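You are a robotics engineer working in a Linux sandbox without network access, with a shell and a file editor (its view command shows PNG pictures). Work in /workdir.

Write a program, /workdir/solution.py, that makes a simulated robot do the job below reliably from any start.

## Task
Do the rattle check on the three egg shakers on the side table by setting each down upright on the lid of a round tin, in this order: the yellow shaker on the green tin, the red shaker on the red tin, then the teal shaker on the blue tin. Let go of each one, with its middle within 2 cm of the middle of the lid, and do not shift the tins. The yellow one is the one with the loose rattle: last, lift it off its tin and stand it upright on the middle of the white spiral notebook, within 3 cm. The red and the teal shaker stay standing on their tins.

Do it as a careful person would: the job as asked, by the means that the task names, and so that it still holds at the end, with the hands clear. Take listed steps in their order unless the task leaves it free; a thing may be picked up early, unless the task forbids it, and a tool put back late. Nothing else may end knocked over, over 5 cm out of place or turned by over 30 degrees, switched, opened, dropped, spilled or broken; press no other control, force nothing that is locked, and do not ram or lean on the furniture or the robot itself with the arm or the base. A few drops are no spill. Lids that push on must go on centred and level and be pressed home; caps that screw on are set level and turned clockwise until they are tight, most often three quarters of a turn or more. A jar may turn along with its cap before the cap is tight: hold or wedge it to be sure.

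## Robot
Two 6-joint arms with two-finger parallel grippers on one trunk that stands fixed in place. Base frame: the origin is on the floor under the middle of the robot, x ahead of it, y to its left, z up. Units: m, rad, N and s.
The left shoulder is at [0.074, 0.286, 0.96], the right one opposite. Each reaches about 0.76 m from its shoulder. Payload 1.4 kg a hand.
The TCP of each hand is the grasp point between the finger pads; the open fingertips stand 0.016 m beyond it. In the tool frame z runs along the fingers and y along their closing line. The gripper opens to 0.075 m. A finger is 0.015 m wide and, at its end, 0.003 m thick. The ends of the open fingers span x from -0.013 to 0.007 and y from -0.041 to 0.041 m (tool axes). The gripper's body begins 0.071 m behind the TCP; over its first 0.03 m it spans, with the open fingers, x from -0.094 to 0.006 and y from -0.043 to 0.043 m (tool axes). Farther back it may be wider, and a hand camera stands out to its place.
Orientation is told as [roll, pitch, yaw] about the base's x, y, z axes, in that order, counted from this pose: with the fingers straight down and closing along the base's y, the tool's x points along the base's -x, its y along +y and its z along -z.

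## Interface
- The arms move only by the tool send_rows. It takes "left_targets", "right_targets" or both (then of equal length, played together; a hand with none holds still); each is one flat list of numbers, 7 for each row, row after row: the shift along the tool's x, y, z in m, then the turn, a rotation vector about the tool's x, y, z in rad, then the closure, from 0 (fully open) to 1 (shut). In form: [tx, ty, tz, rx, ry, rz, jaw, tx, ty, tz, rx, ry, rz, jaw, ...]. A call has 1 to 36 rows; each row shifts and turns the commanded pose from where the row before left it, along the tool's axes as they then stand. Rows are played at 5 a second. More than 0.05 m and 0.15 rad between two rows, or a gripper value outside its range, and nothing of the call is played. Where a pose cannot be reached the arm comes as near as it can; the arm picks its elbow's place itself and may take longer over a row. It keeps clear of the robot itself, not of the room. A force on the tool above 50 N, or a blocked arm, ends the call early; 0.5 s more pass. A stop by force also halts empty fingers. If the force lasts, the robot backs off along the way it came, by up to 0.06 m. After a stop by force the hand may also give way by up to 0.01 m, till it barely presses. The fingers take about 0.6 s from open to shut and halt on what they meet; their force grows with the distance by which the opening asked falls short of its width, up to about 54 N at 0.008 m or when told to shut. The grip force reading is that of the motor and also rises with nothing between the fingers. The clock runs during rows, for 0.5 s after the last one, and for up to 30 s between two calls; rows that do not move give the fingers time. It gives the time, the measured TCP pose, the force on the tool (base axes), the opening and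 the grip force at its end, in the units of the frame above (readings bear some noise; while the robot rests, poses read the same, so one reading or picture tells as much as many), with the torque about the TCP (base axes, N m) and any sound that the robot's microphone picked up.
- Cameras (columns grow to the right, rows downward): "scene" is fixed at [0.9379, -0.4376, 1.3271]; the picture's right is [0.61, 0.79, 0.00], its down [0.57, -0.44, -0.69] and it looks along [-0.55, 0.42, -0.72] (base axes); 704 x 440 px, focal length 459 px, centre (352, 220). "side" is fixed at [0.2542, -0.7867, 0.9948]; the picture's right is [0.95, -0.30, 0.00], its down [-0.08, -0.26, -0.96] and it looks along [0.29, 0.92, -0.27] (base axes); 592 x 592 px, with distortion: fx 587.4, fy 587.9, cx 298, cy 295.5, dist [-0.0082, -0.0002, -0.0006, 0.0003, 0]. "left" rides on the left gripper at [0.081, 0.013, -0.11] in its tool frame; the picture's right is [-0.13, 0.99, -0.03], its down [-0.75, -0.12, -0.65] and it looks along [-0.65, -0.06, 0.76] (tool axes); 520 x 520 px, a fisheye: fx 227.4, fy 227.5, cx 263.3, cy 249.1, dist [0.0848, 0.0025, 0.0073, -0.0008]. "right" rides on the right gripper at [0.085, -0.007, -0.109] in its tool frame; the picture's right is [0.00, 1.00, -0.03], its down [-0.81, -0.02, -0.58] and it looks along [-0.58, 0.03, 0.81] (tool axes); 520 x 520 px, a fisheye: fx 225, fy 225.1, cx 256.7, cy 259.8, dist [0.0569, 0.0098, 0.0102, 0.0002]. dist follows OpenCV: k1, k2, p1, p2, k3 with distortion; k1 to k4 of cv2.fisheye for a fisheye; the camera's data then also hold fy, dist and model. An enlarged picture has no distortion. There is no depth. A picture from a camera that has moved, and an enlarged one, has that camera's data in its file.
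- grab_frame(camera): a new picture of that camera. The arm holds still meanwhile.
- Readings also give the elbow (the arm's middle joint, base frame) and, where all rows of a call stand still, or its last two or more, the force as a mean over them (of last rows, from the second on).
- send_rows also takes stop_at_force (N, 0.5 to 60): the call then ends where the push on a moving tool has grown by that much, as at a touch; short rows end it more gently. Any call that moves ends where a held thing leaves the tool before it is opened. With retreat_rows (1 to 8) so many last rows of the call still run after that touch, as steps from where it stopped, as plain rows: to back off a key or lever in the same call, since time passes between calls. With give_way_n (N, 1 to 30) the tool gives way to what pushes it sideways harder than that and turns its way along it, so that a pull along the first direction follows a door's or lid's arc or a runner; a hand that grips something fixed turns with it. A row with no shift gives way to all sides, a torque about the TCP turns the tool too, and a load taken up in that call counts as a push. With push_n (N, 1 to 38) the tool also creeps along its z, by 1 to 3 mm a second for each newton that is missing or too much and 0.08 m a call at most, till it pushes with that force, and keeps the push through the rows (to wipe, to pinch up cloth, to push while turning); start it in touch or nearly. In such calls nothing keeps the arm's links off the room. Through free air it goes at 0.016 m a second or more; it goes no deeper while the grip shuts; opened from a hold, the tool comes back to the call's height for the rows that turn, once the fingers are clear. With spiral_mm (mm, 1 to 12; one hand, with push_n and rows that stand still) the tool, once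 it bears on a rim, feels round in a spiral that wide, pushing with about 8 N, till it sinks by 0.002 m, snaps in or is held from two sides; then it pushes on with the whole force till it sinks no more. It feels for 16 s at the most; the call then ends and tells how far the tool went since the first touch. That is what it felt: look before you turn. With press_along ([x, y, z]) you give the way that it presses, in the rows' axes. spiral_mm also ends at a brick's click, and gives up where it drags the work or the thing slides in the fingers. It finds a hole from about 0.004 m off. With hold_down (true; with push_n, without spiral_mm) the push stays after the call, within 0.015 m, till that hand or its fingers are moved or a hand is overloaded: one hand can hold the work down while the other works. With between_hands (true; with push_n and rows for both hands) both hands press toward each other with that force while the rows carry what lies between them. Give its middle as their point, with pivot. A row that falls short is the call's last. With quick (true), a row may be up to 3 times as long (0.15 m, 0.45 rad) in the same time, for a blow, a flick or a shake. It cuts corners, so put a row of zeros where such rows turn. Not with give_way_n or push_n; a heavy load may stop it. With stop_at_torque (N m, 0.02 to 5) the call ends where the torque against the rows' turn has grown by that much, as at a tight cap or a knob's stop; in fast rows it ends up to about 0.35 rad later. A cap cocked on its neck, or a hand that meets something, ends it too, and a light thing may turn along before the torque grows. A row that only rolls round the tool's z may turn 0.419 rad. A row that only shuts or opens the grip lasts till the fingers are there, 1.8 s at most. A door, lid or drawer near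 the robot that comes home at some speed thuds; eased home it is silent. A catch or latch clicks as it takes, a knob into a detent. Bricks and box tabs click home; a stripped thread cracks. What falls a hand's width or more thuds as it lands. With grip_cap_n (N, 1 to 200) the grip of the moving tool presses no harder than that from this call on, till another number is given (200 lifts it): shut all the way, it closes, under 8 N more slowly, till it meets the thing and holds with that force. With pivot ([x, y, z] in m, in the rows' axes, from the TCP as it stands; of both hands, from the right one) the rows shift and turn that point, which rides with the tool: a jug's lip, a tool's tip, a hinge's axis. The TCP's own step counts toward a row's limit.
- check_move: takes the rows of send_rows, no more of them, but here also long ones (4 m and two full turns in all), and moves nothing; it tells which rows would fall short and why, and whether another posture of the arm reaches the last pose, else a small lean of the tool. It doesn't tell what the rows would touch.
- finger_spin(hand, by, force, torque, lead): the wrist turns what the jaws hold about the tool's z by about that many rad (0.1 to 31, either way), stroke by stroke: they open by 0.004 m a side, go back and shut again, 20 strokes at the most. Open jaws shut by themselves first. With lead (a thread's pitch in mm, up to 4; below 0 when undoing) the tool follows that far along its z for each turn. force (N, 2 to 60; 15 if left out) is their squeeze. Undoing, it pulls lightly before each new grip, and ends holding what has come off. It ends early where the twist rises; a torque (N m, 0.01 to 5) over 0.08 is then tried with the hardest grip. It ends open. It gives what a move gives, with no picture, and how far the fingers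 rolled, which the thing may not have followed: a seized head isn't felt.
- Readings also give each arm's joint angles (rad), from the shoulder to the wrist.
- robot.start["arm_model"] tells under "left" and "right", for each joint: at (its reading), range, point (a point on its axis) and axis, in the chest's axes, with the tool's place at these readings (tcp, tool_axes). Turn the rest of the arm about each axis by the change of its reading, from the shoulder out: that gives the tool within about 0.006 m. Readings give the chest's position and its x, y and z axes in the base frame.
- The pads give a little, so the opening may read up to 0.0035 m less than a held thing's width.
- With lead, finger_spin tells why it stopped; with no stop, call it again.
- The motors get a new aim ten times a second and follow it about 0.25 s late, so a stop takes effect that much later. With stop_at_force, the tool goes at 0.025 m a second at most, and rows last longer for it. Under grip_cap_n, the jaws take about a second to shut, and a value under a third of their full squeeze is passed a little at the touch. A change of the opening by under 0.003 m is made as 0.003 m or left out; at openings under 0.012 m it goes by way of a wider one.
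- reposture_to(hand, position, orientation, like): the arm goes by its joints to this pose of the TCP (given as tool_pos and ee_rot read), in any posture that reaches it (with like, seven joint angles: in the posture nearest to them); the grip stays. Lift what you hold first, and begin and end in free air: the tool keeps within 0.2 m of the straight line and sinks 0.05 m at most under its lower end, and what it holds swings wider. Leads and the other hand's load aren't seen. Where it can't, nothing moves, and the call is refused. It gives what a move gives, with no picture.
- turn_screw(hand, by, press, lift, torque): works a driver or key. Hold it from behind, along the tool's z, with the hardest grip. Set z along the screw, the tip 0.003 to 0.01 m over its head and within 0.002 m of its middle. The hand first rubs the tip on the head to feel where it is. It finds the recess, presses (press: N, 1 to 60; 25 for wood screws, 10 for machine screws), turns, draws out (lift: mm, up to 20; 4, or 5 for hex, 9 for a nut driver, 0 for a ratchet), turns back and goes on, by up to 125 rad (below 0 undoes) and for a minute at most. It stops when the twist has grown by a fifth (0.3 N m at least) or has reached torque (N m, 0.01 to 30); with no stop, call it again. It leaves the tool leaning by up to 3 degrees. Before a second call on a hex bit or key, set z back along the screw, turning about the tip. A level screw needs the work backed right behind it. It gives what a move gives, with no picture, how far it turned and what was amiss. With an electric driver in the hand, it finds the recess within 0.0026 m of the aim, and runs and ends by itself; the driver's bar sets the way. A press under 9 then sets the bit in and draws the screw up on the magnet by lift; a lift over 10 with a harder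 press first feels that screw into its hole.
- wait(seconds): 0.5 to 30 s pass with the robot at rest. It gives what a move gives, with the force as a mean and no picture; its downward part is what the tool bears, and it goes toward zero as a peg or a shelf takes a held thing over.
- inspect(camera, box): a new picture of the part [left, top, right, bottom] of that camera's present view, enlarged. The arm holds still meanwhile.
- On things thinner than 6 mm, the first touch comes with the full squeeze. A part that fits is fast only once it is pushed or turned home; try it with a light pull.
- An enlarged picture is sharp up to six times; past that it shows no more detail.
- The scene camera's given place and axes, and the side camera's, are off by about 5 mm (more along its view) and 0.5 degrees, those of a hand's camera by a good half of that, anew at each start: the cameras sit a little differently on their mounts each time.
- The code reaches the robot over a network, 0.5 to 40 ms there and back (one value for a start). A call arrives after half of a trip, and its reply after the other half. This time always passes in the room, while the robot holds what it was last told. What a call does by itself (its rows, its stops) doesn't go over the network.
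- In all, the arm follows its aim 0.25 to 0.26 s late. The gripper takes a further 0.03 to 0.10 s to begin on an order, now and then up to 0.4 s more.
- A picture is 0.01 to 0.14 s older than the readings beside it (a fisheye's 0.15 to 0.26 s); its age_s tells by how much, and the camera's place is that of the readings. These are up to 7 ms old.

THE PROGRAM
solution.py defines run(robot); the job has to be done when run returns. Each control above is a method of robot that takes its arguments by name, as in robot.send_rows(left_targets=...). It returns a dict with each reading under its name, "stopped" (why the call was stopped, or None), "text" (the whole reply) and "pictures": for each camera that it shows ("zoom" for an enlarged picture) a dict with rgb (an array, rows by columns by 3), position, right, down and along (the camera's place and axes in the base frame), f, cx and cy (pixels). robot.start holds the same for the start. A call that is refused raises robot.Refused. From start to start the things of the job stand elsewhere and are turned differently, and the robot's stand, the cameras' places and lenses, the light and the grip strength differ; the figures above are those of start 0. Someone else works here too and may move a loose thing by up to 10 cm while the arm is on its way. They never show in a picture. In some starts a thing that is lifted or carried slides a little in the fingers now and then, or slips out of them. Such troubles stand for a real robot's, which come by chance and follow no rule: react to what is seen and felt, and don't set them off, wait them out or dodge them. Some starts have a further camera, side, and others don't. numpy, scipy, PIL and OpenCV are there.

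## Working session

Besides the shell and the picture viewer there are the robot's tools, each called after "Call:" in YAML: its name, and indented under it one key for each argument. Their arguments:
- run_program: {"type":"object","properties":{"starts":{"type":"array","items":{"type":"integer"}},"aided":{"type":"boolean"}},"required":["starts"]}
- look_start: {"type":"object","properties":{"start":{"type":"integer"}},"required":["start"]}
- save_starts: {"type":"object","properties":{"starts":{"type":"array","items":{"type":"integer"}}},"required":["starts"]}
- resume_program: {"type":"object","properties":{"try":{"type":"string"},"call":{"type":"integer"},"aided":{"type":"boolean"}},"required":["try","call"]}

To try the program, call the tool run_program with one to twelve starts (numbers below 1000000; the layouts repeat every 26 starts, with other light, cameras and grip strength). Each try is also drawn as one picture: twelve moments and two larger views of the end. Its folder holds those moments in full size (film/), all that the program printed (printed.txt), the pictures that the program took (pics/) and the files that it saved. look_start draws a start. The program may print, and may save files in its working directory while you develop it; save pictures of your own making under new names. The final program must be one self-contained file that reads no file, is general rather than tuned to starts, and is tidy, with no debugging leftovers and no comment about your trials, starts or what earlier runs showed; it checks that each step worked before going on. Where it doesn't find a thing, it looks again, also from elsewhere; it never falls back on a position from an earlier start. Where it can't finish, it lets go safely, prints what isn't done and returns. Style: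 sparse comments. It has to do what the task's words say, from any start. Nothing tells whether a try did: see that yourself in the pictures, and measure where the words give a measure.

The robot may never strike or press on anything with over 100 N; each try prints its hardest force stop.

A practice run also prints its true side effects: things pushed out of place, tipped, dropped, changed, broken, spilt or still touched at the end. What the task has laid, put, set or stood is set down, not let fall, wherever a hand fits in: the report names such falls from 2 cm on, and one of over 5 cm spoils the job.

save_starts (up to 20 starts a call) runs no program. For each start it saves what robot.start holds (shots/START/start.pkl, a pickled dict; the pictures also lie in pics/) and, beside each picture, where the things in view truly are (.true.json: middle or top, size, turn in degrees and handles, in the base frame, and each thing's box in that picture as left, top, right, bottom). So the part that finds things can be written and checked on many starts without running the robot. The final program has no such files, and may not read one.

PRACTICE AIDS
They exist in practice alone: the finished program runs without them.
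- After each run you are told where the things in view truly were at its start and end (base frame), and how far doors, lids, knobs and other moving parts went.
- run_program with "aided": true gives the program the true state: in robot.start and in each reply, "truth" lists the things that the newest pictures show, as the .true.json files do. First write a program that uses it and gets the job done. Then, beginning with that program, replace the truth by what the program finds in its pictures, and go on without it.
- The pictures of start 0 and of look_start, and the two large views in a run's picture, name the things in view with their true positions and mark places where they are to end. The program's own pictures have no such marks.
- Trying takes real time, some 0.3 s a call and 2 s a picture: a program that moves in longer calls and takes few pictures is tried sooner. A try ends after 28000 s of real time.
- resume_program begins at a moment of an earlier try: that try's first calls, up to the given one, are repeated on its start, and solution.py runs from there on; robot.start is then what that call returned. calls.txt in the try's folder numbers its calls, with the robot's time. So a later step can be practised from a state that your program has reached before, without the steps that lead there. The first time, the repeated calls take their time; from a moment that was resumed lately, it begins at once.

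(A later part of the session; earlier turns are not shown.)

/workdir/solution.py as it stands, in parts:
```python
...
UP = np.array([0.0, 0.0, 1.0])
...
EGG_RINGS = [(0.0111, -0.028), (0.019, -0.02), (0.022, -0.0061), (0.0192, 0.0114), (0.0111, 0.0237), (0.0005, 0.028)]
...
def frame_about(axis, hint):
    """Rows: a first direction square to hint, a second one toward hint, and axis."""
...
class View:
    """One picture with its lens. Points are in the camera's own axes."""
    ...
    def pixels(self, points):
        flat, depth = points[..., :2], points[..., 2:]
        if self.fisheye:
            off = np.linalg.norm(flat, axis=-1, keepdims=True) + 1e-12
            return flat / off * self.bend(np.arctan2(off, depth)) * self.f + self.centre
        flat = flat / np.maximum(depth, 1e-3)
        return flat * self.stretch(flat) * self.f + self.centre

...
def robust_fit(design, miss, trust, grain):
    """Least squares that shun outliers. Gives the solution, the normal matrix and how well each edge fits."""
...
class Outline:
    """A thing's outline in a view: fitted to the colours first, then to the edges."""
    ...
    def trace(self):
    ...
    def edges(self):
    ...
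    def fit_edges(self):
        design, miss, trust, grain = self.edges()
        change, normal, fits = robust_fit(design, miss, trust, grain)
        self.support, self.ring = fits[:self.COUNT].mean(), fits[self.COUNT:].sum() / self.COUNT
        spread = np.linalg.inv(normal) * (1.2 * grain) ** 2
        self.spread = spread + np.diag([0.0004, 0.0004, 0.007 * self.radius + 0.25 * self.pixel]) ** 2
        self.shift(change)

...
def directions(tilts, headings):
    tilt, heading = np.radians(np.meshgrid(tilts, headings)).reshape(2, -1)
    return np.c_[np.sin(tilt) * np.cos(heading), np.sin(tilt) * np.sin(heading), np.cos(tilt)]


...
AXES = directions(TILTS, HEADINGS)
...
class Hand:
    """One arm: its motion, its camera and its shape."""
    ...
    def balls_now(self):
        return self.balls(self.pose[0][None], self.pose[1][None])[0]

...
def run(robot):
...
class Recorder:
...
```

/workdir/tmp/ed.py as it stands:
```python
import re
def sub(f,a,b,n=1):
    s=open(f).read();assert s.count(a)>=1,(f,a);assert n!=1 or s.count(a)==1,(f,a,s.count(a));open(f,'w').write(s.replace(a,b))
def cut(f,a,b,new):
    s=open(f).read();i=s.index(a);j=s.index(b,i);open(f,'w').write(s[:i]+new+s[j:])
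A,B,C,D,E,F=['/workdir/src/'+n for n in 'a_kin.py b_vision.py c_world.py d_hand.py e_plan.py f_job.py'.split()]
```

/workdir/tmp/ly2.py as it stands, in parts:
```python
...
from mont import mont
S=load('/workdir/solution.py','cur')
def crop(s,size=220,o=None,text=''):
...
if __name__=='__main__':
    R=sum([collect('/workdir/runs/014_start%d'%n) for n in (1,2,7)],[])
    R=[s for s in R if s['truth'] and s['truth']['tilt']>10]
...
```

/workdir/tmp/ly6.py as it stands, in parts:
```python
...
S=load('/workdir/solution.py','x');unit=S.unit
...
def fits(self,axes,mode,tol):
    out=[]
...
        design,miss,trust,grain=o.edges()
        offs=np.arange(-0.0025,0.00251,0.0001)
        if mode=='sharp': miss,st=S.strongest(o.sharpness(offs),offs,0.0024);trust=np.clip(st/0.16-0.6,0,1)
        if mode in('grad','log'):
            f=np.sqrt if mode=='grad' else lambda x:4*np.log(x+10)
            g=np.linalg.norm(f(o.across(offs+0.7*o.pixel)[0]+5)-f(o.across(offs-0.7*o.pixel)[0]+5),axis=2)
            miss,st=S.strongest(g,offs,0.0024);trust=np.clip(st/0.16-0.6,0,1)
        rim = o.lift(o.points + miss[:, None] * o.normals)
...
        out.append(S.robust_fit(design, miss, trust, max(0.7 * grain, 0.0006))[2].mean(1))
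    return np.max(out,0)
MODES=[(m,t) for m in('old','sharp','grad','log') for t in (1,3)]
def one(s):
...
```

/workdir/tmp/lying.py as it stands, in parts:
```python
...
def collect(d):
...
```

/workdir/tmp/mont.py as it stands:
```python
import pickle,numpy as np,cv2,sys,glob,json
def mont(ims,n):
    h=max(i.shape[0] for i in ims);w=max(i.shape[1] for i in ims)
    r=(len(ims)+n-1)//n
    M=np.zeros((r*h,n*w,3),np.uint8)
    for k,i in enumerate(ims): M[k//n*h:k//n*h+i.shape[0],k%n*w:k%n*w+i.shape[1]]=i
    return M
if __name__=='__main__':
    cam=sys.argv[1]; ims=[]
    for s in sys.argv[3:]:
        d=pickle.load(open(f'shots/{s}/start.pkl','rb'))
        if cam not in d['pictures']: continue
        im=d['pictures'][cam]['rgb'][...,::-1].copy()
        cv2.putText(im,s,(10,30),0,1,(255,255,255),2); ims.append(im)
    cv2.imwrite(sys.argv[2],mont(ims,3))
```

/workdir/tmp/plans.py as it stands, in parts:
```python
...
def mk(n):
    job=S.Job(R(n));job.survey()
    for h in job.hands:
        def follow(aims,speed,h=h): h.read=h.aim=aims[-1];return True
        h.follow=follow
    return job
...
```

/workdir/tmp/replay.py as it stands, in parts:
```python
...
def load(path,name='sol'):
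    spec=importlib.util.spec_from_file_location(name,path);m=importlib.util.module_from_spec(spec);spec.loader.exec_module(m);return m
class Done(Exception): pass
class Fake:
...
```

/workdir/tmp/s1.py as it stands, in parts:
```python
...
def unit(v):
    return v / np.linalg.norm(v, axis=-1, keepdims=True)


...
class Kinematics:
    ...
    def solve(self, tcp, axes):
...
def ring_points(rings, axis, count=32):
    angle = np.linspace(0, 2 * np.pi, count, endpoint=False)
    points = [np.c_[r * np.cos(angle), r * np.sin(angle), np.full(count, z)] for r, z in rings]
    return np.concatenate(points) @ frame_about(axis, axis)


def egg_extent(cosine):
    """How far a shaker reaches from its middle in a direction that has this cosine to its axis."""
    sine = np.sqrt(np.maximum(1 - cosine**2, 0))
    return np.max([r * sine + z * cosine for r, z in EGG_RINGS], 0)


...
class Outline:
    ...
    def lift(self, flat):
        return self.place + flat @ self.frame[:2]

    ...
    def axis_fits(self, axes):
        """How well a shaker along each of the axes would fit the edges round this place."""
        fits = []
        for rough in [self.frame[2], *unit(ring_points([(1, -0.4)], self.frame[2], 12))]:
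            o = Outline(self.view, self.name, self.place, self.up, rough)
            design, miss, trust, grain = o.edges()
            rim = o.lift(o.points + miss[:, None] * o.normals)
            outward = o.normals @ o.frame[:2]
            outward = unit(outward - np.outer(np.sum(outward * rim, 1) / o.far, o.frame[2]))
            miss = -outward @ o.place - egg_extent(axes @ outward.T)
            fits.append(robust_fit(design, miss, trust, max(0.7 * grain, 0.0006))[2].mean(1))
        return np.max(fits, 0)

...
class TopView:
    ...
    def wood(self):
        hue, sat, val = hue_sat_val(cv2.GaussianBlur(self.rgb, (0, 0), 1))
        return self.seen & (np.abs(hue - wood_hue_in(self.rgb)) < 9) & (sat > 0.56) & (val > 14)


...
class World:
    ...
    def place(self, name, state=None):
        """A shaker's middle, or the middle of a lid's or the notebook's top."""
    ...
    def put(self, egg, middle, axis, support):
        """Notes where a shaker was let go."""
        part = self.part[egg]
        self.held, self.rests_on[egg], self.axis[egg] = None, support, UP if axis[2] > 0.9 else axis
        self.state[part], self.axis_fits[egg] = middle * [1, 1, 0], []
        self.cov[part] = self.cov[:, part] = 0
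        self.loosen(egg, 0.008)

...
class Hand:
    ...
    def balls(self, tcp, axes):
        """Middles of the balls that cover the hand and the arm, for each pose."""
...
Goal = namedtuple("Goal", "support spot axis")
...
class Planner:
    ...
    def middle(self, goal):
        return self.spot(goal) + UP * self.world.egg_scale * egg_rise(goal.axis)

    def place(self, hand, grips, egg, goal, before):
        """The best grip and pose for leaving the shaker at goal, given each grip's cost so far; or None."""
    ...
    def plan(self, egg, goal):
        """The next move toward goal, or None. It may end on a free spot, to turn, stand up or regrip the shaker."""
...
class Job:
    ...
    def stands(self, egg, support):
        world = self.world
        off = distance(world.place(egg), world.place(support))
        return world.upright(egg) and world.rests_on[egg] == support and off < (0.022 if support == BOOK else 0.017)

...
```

View /workdir/tmp/v.png

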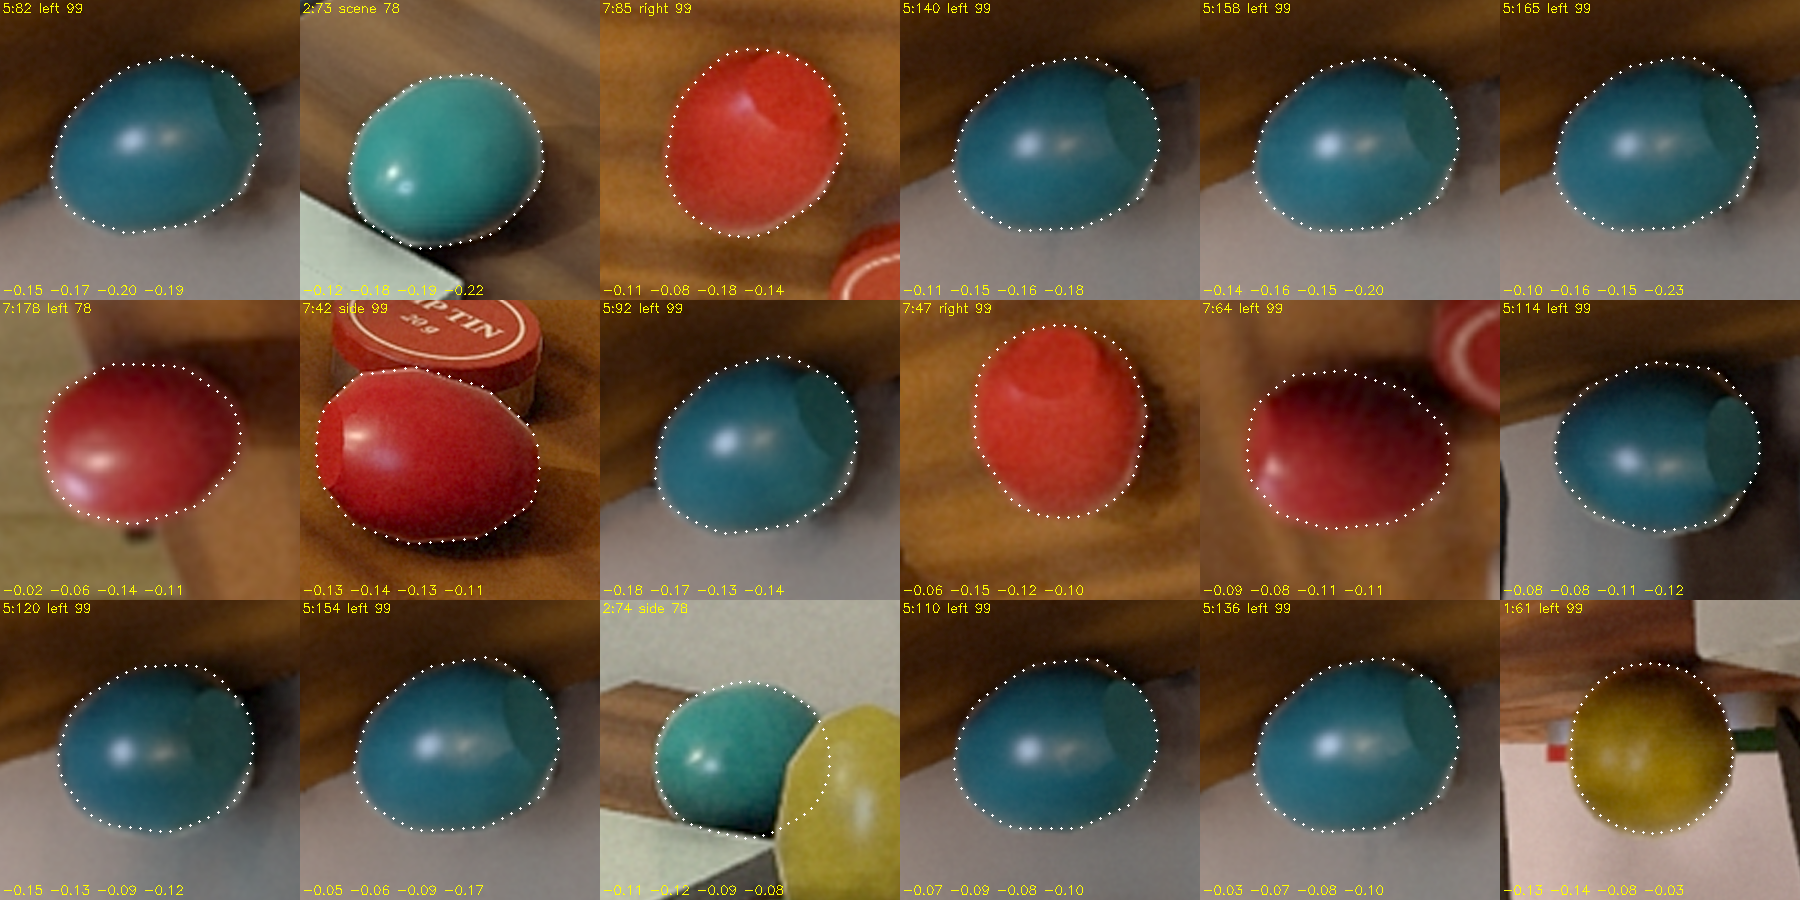

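```bash
cd /workdir && python3 - <<'E'
import sys;sys.path.insert(0,'tmp')
from ed import *
f='tmp/ly6.py'
sub(f,"    for o in self.rough:","    for o in sorted(self.rough,key=lambda o:-o.support)[:tol]:")
cut(f,"        outward = o.normals @","        out.append(S.robust","""        around = S.ring_points([(1, 0)], o.frame[2], 72)
        outward = unit(around - np.outer((o.lift(o.points) @ around.T).max(0) / o.far, o.frame[2]))
        miss = np.max((rim - o.place) @ outward.T - S.egg_extent(axes @ outward.T)[:, None], 2)
""")
sub(f,"tol*max","max")
sub(f,"for t in (1,0.6)]","for t in (1,3)]")
E
OMP_NUM_THREADS=1 python3 tmp/ly6.py
```

```text
('old', 1) [0.71 0.16 0.79] [ 0.44 -0.16  0.33] [ 0.55 -0.    0.49] [ 0.59 -0.05  0.25]
('old', 3) [0.76 0.16 0.86] [ 0.61 -0.02  0.5 ] [0.66 0.07 0.66] [ 0.63 -0.05  0.3 ]
('sharp', 1) [0.68 0.16 0.79] [ 0.48 -0.1   0.17] [ 0.56 -0.01  0.46] [ 0.59 -0.06  0.25]
('sharp', 3) [0.73 0.15 0.86] [ 0.57 -0.05  0.17] [0.68 0.07 0.63] [ 0.63 -0.05  0.3 ]
('grad', 1) [0.69 0.16 0.79] [ 0.46 -0.13  0.17] [ 0.56 -0.01  0.46] [ 0.59 -0.04  0.3 ]
('grad', 3) [0.73 0.13 0.86] [ 0.61 -0.04  0.17] [0.69 0.07 0.59] [ 0.64 -0.03  0.35]
('log', 1) [0.67 0.15 0.76] [ 0.47 -0.13  0.17] [ 0.54 -0.02  0.44] [ 0.59 -0.03  0.4 ]
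('log', 3) [0.71 0.12 0.83] [ 0.6  -0.03  0.17] [0.67 0.05 0.54] [ 0.64 -0.03  0.45]
```

```bash
cd /workdir && cat > tmp/ly7.py <<'E'
from ly2 import *
from multiprocessing import Pool
cv2.setNumThreads(1)
S=load('/workdir/solution.py','x');unit=S.unit
R=sum([collect('/workdir/runs/014_start%d'%n) for n in (1,2,7,5)],[])
R=[s for i,s in enumerate(R) if s['truth'] and s['truth']['tilt']>10 and (s['run'][-1] in '12' or i%2)]
def true(s):
    n=int(s['run'][9:]);c=s['call']
    return {1:(99,122 if c<40 else 185),2:(78,231),5:(99,329),7:(99,19) if c<105 else (99,303) if c<150 else (78,68)}[n]
def exact(o,axes):
    design,miss,trust,grain=o.edges()
    rim = o.lift(o.points + miss[:, None] * o.normals)
    around = S.ring_points([(1, 0)], o.frame[2], 72)
    outward = unit(around - np.outer((o.lift(o.points) @ around.T).max(0) / o.far, o.frame[2]))
    miss = np.max((rim - o.place) @ outward.T - S.egg_extent(axes @ outward.T)[:, None], 2)
    return S.robust_fit(design, miss, trust, max(0.7 * grain, 0.0006))[2].mean(1)
def foot(o,axes):
    v=o.view;r,z=S.EGG_RINGS[0]
    ring=S.ring_points([(1,0)],S.UP,24)@S.frame_about(axes,o.frame[2])
    pts=o.place+z*axes[:,None]+r*ring
    px=v.pixels(pts);n=unit(np.roll(px,1,1)-np.roll(px,-1,1))[...,::-1]*[1,-1]
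    k=max(1,0.0005/o.pixel)
    sh=cv2.GaussianBlur(np.sqrt(v.rgb+10),(0,0),0.7*k)
    a=np.array([cv2.remap(sh,(px+n*k*d).astype(np.float32),None,cv2.INTER_LINEAR) for d in (-4.5,-1.5,1.5,4.5)])
    step=np.linalg.norm(3*(a[2]-a[1])-(a[3]-a[0]),axis=-1)/2
    flat=(pts@o.frame.T);flat=flat[...,:2]/flat[...,2:]*o.far
    inside=((flat@o.normals.T)-np.sum(o.normals*o.points,1)).max(-1)<-6*k*o.pixel
    facing=np.sum(axes*unit(pts[:,0]),1)>0
    w=inside*facing[:,None]
    base=np.median(step[w])
    return (w*(np.clip(step/base/4,0,1)-0.45)).mean(1)
def one(s):
    v=S.View(s['pic'],s['source']);eye,ax=s['cam'];a=S.directions(*true(s))[0];A=S.AXES@ax
    p=s['place'] if s['seen'] else np.array(s['truth']['centre'])
    o=S.Outline(v,s['egg'],(p-eye)@ax/s['scale'],S.UP@ax,a@ax)
    if not o.likely: return None
    rough=[S.Outline(v,o.name,o.place,o.up,r) for r in [o.frame[2], *unit(S.ring_points([(1, -0.7)], o.frame[2], 8))]]
    F=[exact(o,A),np.max([exact(r,A) for r in rough],0)]
    b=S.Outline(v,o.name,o.place,o.up,A[F[1].argmax()]);F.append(exact(b,A))
    c=max(rough,key=lambda o:o.merit)
    for _ in range(3): f=exact(c,A);c=S.Outline(v,o.name,c.place,o.up,A[f.argmax()])
    F.append(f);F.append(foot(b,A));F.append(F[2]+F[4])
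    out=[]
    for f in F:
        rest=S.AXIS_FAVOUR>0
        t=f[(S.AXES@a>0.995)&rest].max();fl=f[(S.AXES@a<-0.8)&rest].max();out.append((t,t-fl,t>fl,t>=f[rest].max()))
    return v.fisheye,abs(a@ax@o.frame[2]),out,crop(s,300,b,' '.join('%.2f'%x[1] for x in out))
with Pool(2) as p: X=[x for x in p.map(one,R) if x]
np.set_printoptions(precision=2)
for i,m in enumerate(['true','all','again','iter','foot','both']): print(m,*[np.mean([x[2][i] for x in X if x[0]==f and (x[1]<0.7)==c],0) for f in (0,1) for c in (1,0)])
cv2.imwrite('/workdir/tmp/v.png',mont([x[3] for x in sorted(X,key=lambda x:x[2][5][1])[:18]],6))
E
OMP_NUM_THREADS=1 python3 tmp/ly7.py
```

```text
true [0.83 0.31 1.   1.  ] [0.72 0.14 0.83 0.67] [0.8  0.29 1.   0.9 ] [0.75 0.08 0.75 0.7 ]
all [0.75 0.16 0.93 0.69] [0.64 0.01 0.5  0.17] [0.68 0.11 0.63 0.49] [ 0.65 -0.03  0.3   0.25]
again [0.73 0.23 0.76 0.69] [ 0.55 -0.02  0.5   0.33] [0.68 0.12 0.66 0.56] [ 0.66 -0.03  0.35  0.3 ]
iter [0.73 0.22 0.79 0.66] [0.64 0.04 0.5  0.5 ] [0.69 0.1  0.59 0.49] [ 0.66 -0.04  0.35  0.25]
foot [0.05 0.04 0.31 0.52] [ 0.   -0.06  0.    0.  ] [0.01 0.   0.15 0.15] [0.05 0.04 0.45 0.35]
both [0.78 0.28 0.76 0.69] [ 0.55 -0.05  0.33  0.33] [0.68 0.12 0.63 0.54] [0.7  0.03 0.5  0.4 ]
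```

```bash
cd /workdir && python3 - <<'E'
import sys;sys.path.insert(0,'tmp')
from ed import *
f='tmp/ly7.py'
cut(f,"def foot","def one",'''def relin(o,axes,n=3):
    _,miss,trust,grain=o.edges();grain=max(0.7 * grain, 0.0006)
    rim = o.points + miss[:, None] * o.normals
    around = S.ring_points([(1, 0)], S.UP, 60)[:, :2]
    span = (o.points @ around.T).max(0)
    design = np.c_[around, span / o.radius]
    beyond = rim @ around.T - (np.hypot(1,span/o.far)*S.egg_extent(axes @ unit(np.c_[around, -span / o.far] @ o.frame).T))[:, None]
    beyond=beyond.astype(np.float32)
    for width in (4,2,1.2,0.8,0.6):
        side, error = beyond.argmax(2), beyond.max(2)
        weighted = design[side].transpose(0,2,1) * (trust / (1 + (error / grain/ width) ** 2) ** 2)[:,None]
        change = np.linalg.solve(weighted @ design[side] + 0.05*np.eye(3), weighted @ error[...,None])
        beyond -= (design @ change).transpose(0,2,1)
    return np.mean(trust*np.exp(-0.5*(beyond.max(2)/grain/0.9)**2),1)
''')
cut(f,"    F=[exact(o,A)","    out=[]","""    F=[exact(o,A),relin(o,A),np.max([relin(r,A) for r in rough],0)]
    c=max(rough,key=lambda o:o.merit)
    for g in (exact,relin):
        f=g(c,A)
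        for _ in range(2):
            b=A[f.argmax()]
            for axis in (b,2*(b@c.frame[2])*c.frame[2]-b): f=np.maximum(f,g(S.Outline(v,o.name,c.place,o.up,axis),A))
        F.append(f)
    for _ in range(3): f=relin(c,A);c=S.Outline(v,o.name,c.place,o.up,A[f.argmax()])
    F.append(f);b=c
""")
sub(f,"['true','all','again','iter','foot','both']","['true','true-re','all-re','twins','twins-re','iter-re']")
E
time OMP_NUM_THREADS=1 python3 tmp/ly7.py
```

```text
true [0.83 0.31 1.   1.  ] [0.72 0.14 0.83 0.67] [0.8  0.29 1.   0.9 ] [0.75 0.08 0.75 0.7 ]
true-re [0.83 0.29 1.   1.  ] [0.73 0.14 0.67 0.67] [0.8  0.22 1.   0.9 ] [0.75 0.03 0.6  0.6 ]
all-re [0.76 0.17 0.93 0.72] [0.65 0.02 0.5  0.17] [0.7  0.12 0.71 0.63] [ 0.69 -0.01  0.4   0.4 ]
twins [0.74 0.17 0.76 0.66] [0.67 0.04 0.5  0.5 ] [0.76 0.15 0.68 0.59] [ 0.7  -0.02  0.35  0.35]
twins-re [0.79 0.22 0.93 0.76] [0.72 0.09 0.67 0.67] [0.78 0.16 0.8  0.68] [0.73 0.   0.4  0.4 ]
iter-re [0.77 0.25 0.9  0.72] [0.64 0.04 0.5  0.5 ] [0.77 0.17 0.71 0.61] [ 0.71 -0.02  0.4   0.4 ]
real	4m56.747s
user	8m55.185s
sys	0m18.787s
```

```bash
cd /workdir && cat > tmp/ly8.py <<'E'
from ly2 import *
from multiprocessing import Pool
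from copy import copy
import time
cv2.setNumThreads(1)
S=load('/workdir/solution.py','x');unit=S.unit
R=sum([collect('/workdir/runs/014_start%d'%n) for n in (1,2,7,5)],[])
R=[s for i,s in enumerate(R) if s['truth'] and s['truth']['tilt']>10 and (s['run'][-1] in '12' or i%2)]
def true(s):
    n=int(s['run'][9:]);c=s['call']
    return {1:(99,122 if c<40 else 185),2:(78,231),5:(99,329),7:(99,19) if c<105 else (99,303) if c<150 else (78,68)}[n]
AX=np.r_[[S.UP],S.directions([78,99],range(0,360,6)),S.directions([45,123],range(0,360,15))]
def light(self,axis):
    o=copy(self);o.axis,o.body=axis,S.ring_points(S.EGG_RINGS,axis);o.trace()
    for _ in range(2): o.fit_edges()
    d,m,t,g=o.edges()
    return o,[S.robust_fit(d,m,t,k)[2].mean() for k in (g,0.7*g,0.5*g,0.0005,0.00035)]
def one(s):
    v=S.View(s['pic'],s['source']);eye,ax=s['cam'];a=S.directions(*true(s))[0];A=AX@ax
    p=s['place'] if s['seen'] else np.array(s['truth']['centre']);t0=time.process_time()
    o=max([S.Outline(v,s['egg'],(p-eye)@ax/s['scale'],S.UP@ax,r@ax) for r in [*S.directions([90],range(0,180,45)),S.UP]],key=lambda o:o.merit)
    if not o.likely: return None
    t1=time.process_time()
    o=max([light(o,x) for x in A[::5]],key=lambda r:r[1][0])[0]
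    F=np.array([light(o,x)[1] for x in A]).T
    out=[]
    for f in F:
        t=f[(AX@a>0.99)].max();fl=f[(AX@a<-0.8)].max();out.append((t,t-fl,t>fl,t>=f.max()))
    return v.fisheye,abs(a@ax@o.frame[2]),out,(t1-t0,time.process_time()-t1),F,(s['run'],true(s)),a
with Pool(2) as p: X=[x for x in p.map(one,R) if x]
pickle.dump((AX,X),open('/workdir/tmp/ly8.pkl','wb'))
np.set_printoptions(precision=2);print(np.mean([x[3] for x in X],0))
for i in range(5): print(i,*[np.mean([x[2][i] for x in X if x[0]==f and (x[1]<0.7)==c],0) for f in (0,1) for c in (1,0)])
for n in (2,3):
  for i in range(5):
    E=[np.degrees(np.arccos(min(1,AX[np.mean([x[4][i] for x in X[j:j+n]],0).argmax()]@X[j][6]))) for j in range(len(X)-n) if X[j][5]==X[j+n-1][5]]
    print(n,i,np.percentile(E,[50,80,90,95]),np.mean(np.array(E)>30))
E
time OMP_NUM_THREADS=1 python3 tmp/ly8.py
```

```text
[0.1  1.27]
0 [0.79 0.15 0.87 0.77] [ 0.67 -0.04  0.6   0.4 ] [0.81 0.11 0.68 0.6 ] [0.74 0.02 0.57 0.38]
1 [0.72 0.17 0.83 0.73] [ 0.61 -0.02  0.4   0.4 ] [0.73 0.12 0.62 0.55] [0.64 0.01 0.57 0.43]
2 [0.64 0.17 0.83 0.73] [ 0.55 -0.    0.4   0.4 ] [0.64 0.12 0.6  0.5 ] [0.55 0.01 0.57 0.38]
3 [0.65 0.18 0.8  0.73] [ 0.5  -0.02  0.4   0.4 ] [0.69 0.12 0.57 0.5 ] [0.64 0.01 0.52 0.33]
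4 [0.55 0.17 0.77 0.6 ] [ 0.42 -0.01  0.4   0.4 ] [0.59 0.11 0.55 0.53] [0.55 0.01 0.52 0.33]
2 0 [  3.91 161.97 173.48 176.84] 0.29545454545454547
2 1 [  2.95 136.78 172.49 172.49] 0.25
2 2 [  2.93 160.7  172.49 172.49] 0.26136363636363635
2 3 [  2.95 136.78 172.49 174.64] 0.26136363636363635
2 4 [  4.43 167.18 172.49 172.49] 0.2840909090909091
3 0 [  3.91 170.66 172.49 176.84] 0.24691358024691357
3 1 [  3.91 161.97 172.49 172.49] 0.2222222222222222
3 2 [  3.91 170.66 172.49 172.49] 0.24691358024691357
3 3 [  2.93 161.97 172.49 172.49] 0.24691358024691357
3 4 [  2.93 172.49 172.49 175.79] 0.2962962962962963
real	1m8.381s
user	2m11.795s
sys	0m0.282s
```

```bash
cd /workdir && python3 - <<'E'
import sys;sys.path.insert(0,'tmp')
src=open('tmp/ly8.py').read().split('def one')[0]
exec(src)
ims=[]
for s in R:
    v=S.View(s['pic'],s['source']);eye,ax=s['cam'];t,h=true(s);a=S.directions(t,h)[0];b=S.directions(177-t,h+180)[0]
    p=s['place'] if s['seen'] else np.array(s['truth']['centre'])
    o=[S.Outline(v,s['egg'],(p-eye)@ax/s['scale'],S.UP@ax,r@ax) for r in (a,b)]
    l=[light(x,r@ax) for r in (a,b) for x in o]
    sc=[x[1][1] for x in l]
    print(f"{s['run'][9:]}:{s['call']}{s['source'][:2]}",*['%.0f'%(100*x) for x in sc],end=' | ')
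    if max(sc[2:])>max(sc[:2])+0.03: ims+=[crop(s,310,l[int(np.argmax(sc[:2]))][0],'%.2f'%max(sc[:2])),crop(s,310,l[2+int(np.argmax(sc[2:]))][0],'flip %.2f'%max(sc[2:]))]
cv2.imwrite('tmp/v.png',mont(ims[:24],6))
E
```

```text
1:17sc 91 45 56 63 | 1:18le 95 24 37 45 | 1:20sc 84 83 79 77 | 1:21le 95 96 50 49 | 1:23le 95 26 47 49 | 1:25le 95 95 45 46 | 1:27le 94 94 34 43 | 1:29le 94 26 27 52 | 1:31le 91 25 26 43 | 1:44le 94 25 29 43 | 1:46le 97 49 45 55 | 1:47sc 97 95 52 48 | 1:48le 97 96 46 54 | 1:51le 94 94 50 51 | 1:53le 91 54 34 68 | 1:55le 73 73 42 67 | 1:57le 66 64 58 62 | 1:59le 58 55 66 67 | 1:61le 63 58 66 66 | 1:63le 64 63 37 68 | 2:73sc 83 83 66 66 | 2:74si 52 48 52 51 | 2:75le 73 57 27 49 | 2:77sc 82 82 72 71 | 2:78si 59 60 62 61 | 2:79le 79 80 48 58 | 2:81le 72 43 54 57 | 2:83le 60 45 45 51 | 2:85le 73 74 33 37 | 2:87le 56 43 33 34 | 2:89le 82 76 12 31 | 7:42si 67 19 13 43 | 7:45sc 82 80 38 52 | 7:47ri 82 81 63 65 | 7:50si 74 33 16 39 | 7:54sc 81 79 49 52 | 7:56le 74 74 72 71 | 7:59si 71 40 19 41 | 7:62sc 49 53 41 62 | 7:64le 65 65 55 58 | 7:69sc 70 64 34 37 | 7:71ri 66 67 42 68 | 7:75ri 61 58 50 50 | 7:79ri 71 64 40 73 | 7:83sc 57 49 31 40 | 7:85ri 77 74 61 66 | 7:90ri 68 63 39 59 | 7:94ri 73 73 79 79 | 7:98ri 75 75 66 68 | 7:114ri 63 38 47 57 | 7:116si 68 31 36 44 | 7:120ri 58 51 25 45 | 7:124ri 55 56 37 54 | 7:127si 75 34 35 44 | 7:131ri 48 36 43 45 | 7:135ri 74 75 73 71 | 7:139ri 75 73 61 62 | 7:156si 83 36 29 47 | 7:159sc 92 91 65 67 | 7:161ri 82 81 42 47 | 7:164si 80 49 40 45 | 7:168sc 91 91 67 66 | 7:170le 70 71 46 58 | 7:173si 77 42 27 43 | 7:176sc 91 91 67 66 | 7:178le 73 72 61 61 | 7:182si 82 45 37 44 | 5:78si 71 72 26 54 | 5:82le 70 70 61 65 | 5:86le 63 56 20 62 | 5:90sc 80 78 36 55 | 5:92le 67 69 70 68 | 5:97sc 62 60 25 45 | 5:99le 71 72 49 60 | 5:104sc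 57 31 41 40 | 5:106le 73 74 49 59 | 5:110le 67 59 65 63 | 5:114le 56 45 56 57 | 5:118sc 80 81 49 53 | 5:120le 63 63 74 74 | 5:124si 72 72 38 53 | 5:127sc 78 77 34 57 | 5:129le 79 78 67 66 | 5:134sc 71 71 30 56 | 5:136le 74 69 63 64 | 5:140le 70 38 67 68 | 5:144si 68 70 28 57 | 5:147le 74 74 63 68 | 5:152sc 66 57 46 49 | 5:154le 69 70 64 65 | 5:158le 72 71 66 67 | 5:162si 70 70 29 56 | 5:165le 72 72 69 69 | 5:170sc 79 77 52 55 | 5:172le 68 70 59 61 | 5:176le 69 68 66 66 | 5:180si 73 67 33 55 | 5:183le 73 37 62 66 | 
```

View /workdir/tmp/v.png

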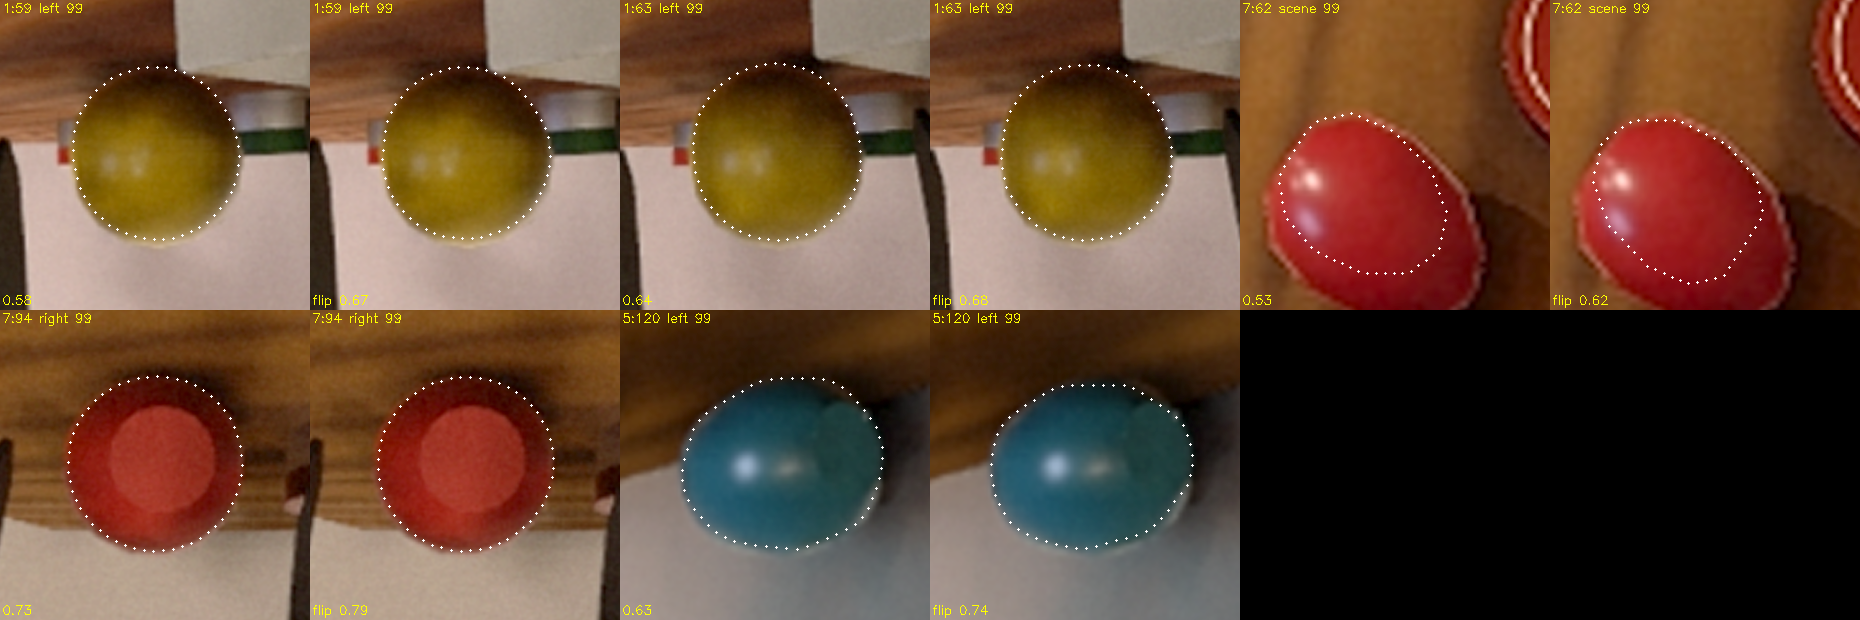

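```bash
cd /workdir && python3 - <<'E'
import sys;sys.path.insert(0,'tmp')
from ed import *
f='tmp/ly8.py'
sub(f,"S.EGG_RINGS,axis);o.trace()","S.EGG_RINGS,axis);o.place=self.place+float(sys.argv[1])*(axis-self.axis);o.trace()")
E
OMP_NUM_THREADS=1 python3 tmp/ly8.py 0.0015
```

```text
[0.11 1.42]
0 [0.83 0.17 0.9  0.8 ] [ 0.67 -0.04  0.6   0.4 ] [0.83 0.13 0.8  0.68] [0.77 0.01 0.48 0.43]
1 [0.76 0.2  0.97 0.77] [ 0.61 -0.02  0.4   0.4 ] [0.76 0.15 0.78 0.68] [0.68 0.   0.48 0.38]
2 [0.68 0.21 0.97 0.83] [0.55 0.01 0.4  0.4 ] [0.68 0.15 0.8  0.7 ] [0.59 0.01 0.48 0.38]
3 [0.7  0.21 0.9  0.83] [0.51 0.01 0.6  0.4 ] [0.72 0.16 0.8  0.65] [0.68 0.   0.43 0.33]
4 [0.59 0.2  0.9  0.73] [0.44 0.02 0.6  0.4 ] [0.63 0.15 0.78 0.68] [0.59 0.   0.43 0.24]
2 0 [  1.98   9.28 117.89 169.85] 0.14772727272727273
2 1 [  1.98   6.91 117.89 171.85] 0.125
2 2 [  1.98   8.1  164.58 173.63] 0.1590909090909091
2 3 [  1.98   6.91 161.97 172.49] 0.14772727272727273
2 4 [  2.93  25.39 171.21 173.63] 0.18181818181818182
3 0 [  0.99   3.91  21.21 161.97] 0.09876543209876543
3 1 [  0.99   3.91  21.21 161.97] 0.09876543209876543
3 2 [  1.96   6.91 170.66 174.24] 0.16049382716049382
3 3 [  1.96   6.91 161.97 172.49] 0.13580246913580246
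3 4 [  1.98   6.91 170.66 172.49] 0.16049382716049382
```

```bash
cd /workdir && cat > tmp/wall.py <<'E'
import sys;sys.path.insert(0,'/workdir/tmp')
from replay import *
from scipy.spatial import ConvexHull
d='/workdir/runs/014_start5'
S=load(d+'/solution.py');S.NOSIDE=False;S.DROP=0;S.Recorder.close=lambda s:None
robot=Fake(d);f0=S.Hand.follow
def follow(self,aims,speed):
    ok=f0(self,aims,speed);w=self.world
    if robot.i>56:
        eq=ConvexHull(w.wood).equations;b=self.balls_now()
        e=eq[np.argmax(eq[:,:2]@[0.65,0.19]+eq[:,2])];x=b[:,:2]@e[:2]+e[2]+self.radii
        print(robot.i,ok,e.round(3),'beyond %.0f ball %d'%(x.max()*1000,x.argmax()),'egg %.0f'%(1000*(e@[0.628,0.168,1])),((self.read[0]-aims[-1][0])*1000).round(),robot.calls[robot.i-1][2][self.side+'_wrist_force'])
    if robot.i>150: raise Done()
    return ok
S.Hand.follow=follow
try: S.run(robot)
except Done: pass
E
python3 tmp/wall.py
```

```text
59 True [ 0.636  0.772 -0.543] beyond -141 ball 20 egg -14 [-1. -1. -9.] [8.4, 2.8, -3.6]
61 True [ 0.636  0.772 -0.543] beyond -302 ball 37 egg -14 [ 1. -0. -4.] [2.1, 0.3, -0.8]
62 True [ 0.636  0.772 -0.543] beyond -17 ball 7 egg -14 [ 4. -2.  7.] [-0.4, -0.7, 2.0]
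64 True [ 0.636  0.772 -0.543] beyond -22 ball 7 egg -14 [-1. -2.  3.] [-3.9, -0.1, 3.6]
66 True [ 0.636  0.772 -0.543] beyond -18 ball 7 egg -14 [ 0. -3.  5.] [2.3, -1.6, 0.3]
68 True [ 0.636  0.772 -0.543] beyond -19 ball 7 egg -14 [-1. -1.  3.] [-2.6, -0.1, 2.9]
70 True [ 0.636  0.772 -0.543] beyond -17 ball 7 egg -14 [-0. -0.  3.] [-2.6, -0.3, 4.0]
74 False [ 0.636  0.772 -0.543] beyond -18 ball 7 egg -14 [-29.  29.   5.] [-5.0, 2.5, 2.9]
76 True [ 0.636  0.772 -0.543] beyond -19 ball 7 egg -14 [ -3.   1. -13.] [5.0, -2.1, -3.1]
80 True [ 0.636  0.772 -0.543] beyond -336 ball 37 egg -14 [ 5.  0. -3.] [4.3, 0.7, 2.3]
81 True [ 0.636  0.772 -0.543] beyond 12 ball 20 egg -14 [ 1. -5.  1.] [-3.9, 2.6, 2.1]
83 True [ 0.636  0.772 -0.543] beyond 10 ball 20 egg -14 [-6. -4. -9.] [3.4, -4.1, -2.4]
85 True [ 0.636  0.772 -0.543] beyond 9 ball 20 egg -14 [-14.  -8. -12.] [-3.9, -4.1, 0.6]
87 True [ 0.636  0.772 -0.543] beyond 9 ball 20 egg -14 [-23. -13. -13.] [-13.3, -4.5, 4.5]
89 False [ 0.636  0.772 -0.543] beyond 7 ball 20 egg -14 [-32. -20. -42.] [0.6, -7.1, -5.2]
93 True [ 0.636  0.772 -0.543] beyond 7 ball 20 egg -14 [  6. -15.  12.] [2.0, -10.2, -4.7]
95 False [ 0.636  0.772 -0.543] beyond 8 ball 1 egg -14 [ 21. -27.  50.] [-16.6, -9.0, 8.5]
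96 True [ 0.636  0.772 -0.543] beyond 8 ball 20 egg -14 [ -3.  -2. -24.] [0.3, -12.7, -2.5]
100 True [ 0.636  0.772 -0.543] beyond 8 ball 20 egg -14 [ 11. -16.  10.] [-11.7, -12.1, 6.8]
102 False [ 0.636  0.772 -0.543] beyond 11 ball 1 egg -14 [ 34. -28.  48.] [-18.0, -14.4, 14.9]
103 True [ 0.636  0.772 -0.543] beyond 9 ball 20 egg -14 [ -4.  -2. -24.] [-3.1, -18.4, 6.0]
107 True [ 0.636  0.772 -0.543] beyond 9 ball 20 egg -14 [ -9.  -3. -15.] [-21.4, -14.8, 14.1]
109 True [ 0.636  0.772 -0.543] beyond 10 ball 20 egg -14 [-8.  2. -1.] [-21.9, -17.3, 17.6]
111 True [ 0.636  0.772 -0.543] beyond 9 ball 20 egg -14 [-13.  -1.  -9.] [-19.5, -17.8, 16.2]
113 True [ 0.636  0.772 -0.543] beyond 9 ball 20 egg -14 [-16.  -3.  -7.] [-23.1, -17.5, 19.2]
115 True [ 0.636  0.772 -0.543] beyond 9 ball 20 egg -14 [-17.  -6.  -6.] [-24.2, -19.3, 18.6]
117 False [ 0.636  0.772 -0.543] beyond 7 ball 20 egg -14 [-59. -17. -99.] [1.6, -17.7, -10.6]
121 False [ 0.636  0.772 -0.543] beyond 7 ball 20 egg -14 [-43.  11. -47.] [-1.7, -18.4, -15.1]
122 True [ 0.636  0.772 -0.543] beyond 7 ball 20 egg -14 [ 1. 16. 19.] [-1.6, -14.0, -11.5]
126 False [ 0.636  0.772 -0.543] beyond 10 ball 1 egg -14 [-49.  47.  62.] [1.0, -3.4, 1.2]
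130 True [ 0.636  0.772 -0.543] beyond 6 ball 20 egg -14 [ 13. -19.  16.] [-11.1, -0.5, 5.4]
132 False [ 0.636  0.772 -0.543] beyond 9 ball 20 egg -14 [ 27. -34.  29.] [-10.0, -2.9, 5.5]
133 False [ 0.636  0.772 -0.543] beyond 9 ball 20 egg -14 [-18.   4. -42.] [2.5, -5.5, -4.2]
137 True [ 0.636  0.772 -0.543] beyond 8 ball 20 egg -14 [-6. -8. -6.] [0.2, -5.3, -5.2]
139 True [ 0.636  0.772 -0.543] beyond 9 ball 20 egg -14 [ -6. -11.  13.] [-16.7, -2.9, 5.6]
141 False [ 0.636  0.772 -0.543] beyond 13 ball 1 egg -14 [  4. -10.  39.] [-18.4, -6.4, 9.6]
142 False [ 0.636  0.772 -0.543] beyond 9 ball 20 egg -14 [-10.  -7. -41.] [2.2, -12.1, -8.6]
146 True [ 0.636  0.772 -0.543] beyond 8 ball 20 egg -14 [-6. -7. -7.] [-4.5, -10.3, -5.0]
148 True [ 0.636  0.772 -0.543] beyond 9 ball 20 egg -14 [ -8. -10.  12.] [-20.0, -9.4, 4.8]
150 False [ 0.636  0.772 -0.543] beyond 13 ball 1 egg -14 [ 1. -7. 38.] [-25.5, -12.0, 12.1]
151 False [ 0.636  0.772 -0.543] beyond 9 ball 20 egg -14 [-11.  -8. -42.] [-5.7, -15.0, -2.7]
```

```bash
cd /workdir && cat > tmp/wall2.py <<'E'
import sys;sys.path.insert(0,'/workdir/tmp')
from plans import *
from scipy.spatial import ConvexHull
from mont import mont
import cv2
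from multiprocessing import Pool
cv2.setNumThreads(1)
def one(n):
    try: job=mk(n)
    except (Done,FileNotFoundError): return None
    w=job.world;p=job.planner;im=np.full((380,380,3),255,np.uint8)
    P=lambda q:(int(190-(q[1]-0.05)*330),int(350-q[0]*330))
    for c in w.wood: cv2.circle(im,P(c),1,(60,130,200),-1)
    for e in p.bounds:
        c=-e[2]*e[:2];t=e[1::-1]*[1,-1];cv2.line(im,P(c-2*t),P(c+2*t),(200,200,200),1)
    cnt=(w.wood@p.bounds[:,:2].T+p.bounds[:,2]>-0.02).sum(0);e=p.bounds[cnt.argmax()];c=-e[2]*e[:2];t=e[1::-1]*[1,-1];cv2.line(im,P(c-2*t),P(c+2*t),(0,0,255),1)
    for nme in w.known: cv2.circle(im,P(w.place(nme)),8,(0,120,0),-1)
    o=f'{n} cnt {cnt.max()} teal {1000*(e@np.r_[w.place("teal shaker")[:2],1]):.0f}'
    for egg,sup in S.STEPS:
        for _ in range(3):
            if job.stands(egg,sup): break
            m=p.plan(egg,S.Goal(sup,None,S.UP));o+=' |'
            for pose in (m.pick,m.place):
                b=m.hand.balls(pose[0][None],pose[1][None])[0]
                x=(b[:,:2]@p.bounds[:,:2].T+p.bounds[:,2]+m.hand.radii[:,None]);o+=' %.0f/%.0f'%(x[:,cnt.argmax()].max()*1000,x.max()*1000)
                if x.max()>-0.01:
                    for q,r in zip(b,m.hand.radii): cv2.circle(im,P(q),int(r*330)+1,(255,0,0),1)
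            w.put(egg,p.middle(m.goal),S.UP,m.goal.support)
    cv2.putText(im,str(n),(5,20),0,0.7,(0,0,0),2)
    return o,im
with Pool(2) as pl: X=[x for x in pl.map(one,range(0,35),1) if x]
print('\n'.join(x[0] for x in X));cv2.imwrite('tmp/v.png',mont([x[1] for x in X[:24]],6))
E
OMP_NUM_THREADS=1 python3 tmp/wall2.py
```

```text
0 cnt 266 teal -84 | -269/-129 -160/-145 | -277/-85 -166/-100 | -35/-29 -27/-27 | -160/-145 -221/-172
1 cnt 279 teal -80 | -243/-174 -150/-150 | -243/-93 -136/-94 | -20/-19 -12/-12 | -149/-149 -189/-159
2 cnt 273 teal -80 | -268/-176 -157/-156 | -277/-87 -153/-99 | -16/-16 -24/-24 | -157/-156 -198/-155
3 cnt 269 teal -89 | -304/-176 -163/-163 | -305/-128 -170/-100 | -24/-24 -30/-29 | -163/-163 -238/-150
4 cnt 283 teal -83 | -241/-171 -144/-144 | -296/-91 -179/-99 | -26/-26 -8/-8 | -159/-159 -223/-142
5 cnt 261 teal -79 | -242/-154 -147/-147 | -253/-92 -141/-106 | -17/-14 -20/-20 | -143/-143 -194/-171
6 cnt 318 teal -98 | -235/-142 -131/-131 | -193/-59 -144/-141 | -30/-30 -54/-54 | -131/-131 -218/-151
7 cnt 252 teal -90 | -270/-151 -159/-159 | -302/-85 -183/-107 | -36/-28 -27/-27 | -159/-159 -228/-168
8 cnt 238 teal -87 | -255/-163 -103/-103 | -254/-86 -123/-102 | -33/-33 -0/-0 | -102/-102 -196/-163
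10 cnt 236 teal -90 | -237/-152 -114/-114 | -297/-79 -134/-107 | -41/-35 -30/-30 | -114/-114 -218/-173
11 cnt 252 teal -94 | -273/-175 -159/-159 | -300/-91 -173/-97 | -30/-29 -30/-30 | -161/-161 -236/-163
12 cnt 286 teal -96 | -300/-154 -179/-168 | -290/-93 -107/-106 | -39/-31 -34/-34 | -179/-168 -238/-160
13 cnt 237 teal -91 | -285/-166 -201/-167 | -261/-87 -130/-103 | -28/-26 -54/-54 | -201/-167 -206/-157
14 cnt 249 teal -105 | -213/-168 -118/-118 | -239/-81 -182/-143 | -58/-58 -10/-10 | -118/-118 -191/-160
15 cnt 261 teal -119 | -297/-136 -190/-149 | -327/-58 -232/-119 | -73/-67 -78/-78 | -190/-149 -245/-176
16 cnt 214 teal -101 | -248/-155 -153/-153 | -275/-77 -138/-104 | -43/-43 -10/-10 | -147/-147 -199/-162
17 cnt 284 teal -94 | -244/-148 -169/-156 | -238/-96 -149/-94 | -35/-35 -48/-48 | -166/-156 -201/-163
19 cnt 318 teal -93 | -267/-182 -108/-108 | -211/-108 -116/-116 | -33/-32 -4/-4 | -107/-107 -204/-154
20 cnt 260 teal -82 | -241/-143 -153/-150 | -230/-88 -115/-93 | -40/-35 -29/-29 | -147/-147 -192/-179
21 cnt 267 teal -94 | -294/-171 -172/-162 | -278/-93 -164/-98 | -35/-33 -23/-23 | -172/-162 -223/-158
22 cnt 335 teal -112 | -273/-158 -122/-122 | -268/-58 -182/-113 | -67/-65 -42/-42 | -119/-119 -211/-169
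23 cnt 275 teal -104 | -211/-158 -143/-143 | -269/-82 -126/-126 | -54/-47 -14/-14 | -143/-143 -247/-175
24 cnt 340 teal -100 | -254/-130 -96/-96 | -213/-88 -71/-71 | -54/-53 -16/-16 | -90/-90 -208/-175
25 cnt 235 teal -84 | -273/-158 -181/-168 | -314/-88 -189/-101 | -19/-19 -35/-34 | -173/-153 -213/-150
26 cnt 250 teal -87 | -267/-129 -161/-144 | -274/-79 -164/-99 | -34/-29 -30/-30 | -157/-144 -217/-171
27 cnt 225 teal -80 | -258/-153 -163/-158 | -251/-85 -143/-92 | -15/-15 -13/-13 | -160/-158 -200/-160
28 cnt 261 teal -91 | -291/-159 -178/-168 | -293/-88 -168/-98 | -28/-27 -37/-37 | -170/-158 -212/-157
29 cnt 248 teal -90 | -302/-155 -161/-161 | -304/-94 -168/-96 | -24/-20 -26/-26 | -152/-152 -231/-151
30 cnt 298 teal -84 | -241/-172 -145/-145 | -295/-89 -178/-97 | -25/-24 -7/-7 | -161/-161 -225/-142
31 cnt 260 teal -75 | -241/-155 -145/-145 | -254/-93 -141/-104 | -15/-15 -18/-18 | -142/-142 -191/-171
32 cnt 314 teal -104 | -237/-141 -134/-134 | -196/-13 -152/-130 | -53/-46 -55/-55 | -134/-134 -223/-148
33 cnt 268 teal -83 | -263/-151 -152/-152 | -295/-90 -177/-109 | -26/-26 -19/-19 | -152/-152 -224/-169
34 cnt 198 teal -84 | -253/-166 -103/-103 | -261/-90 -129/-104 | -29/-29 0/0 | -102/-102 -194/-162
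```

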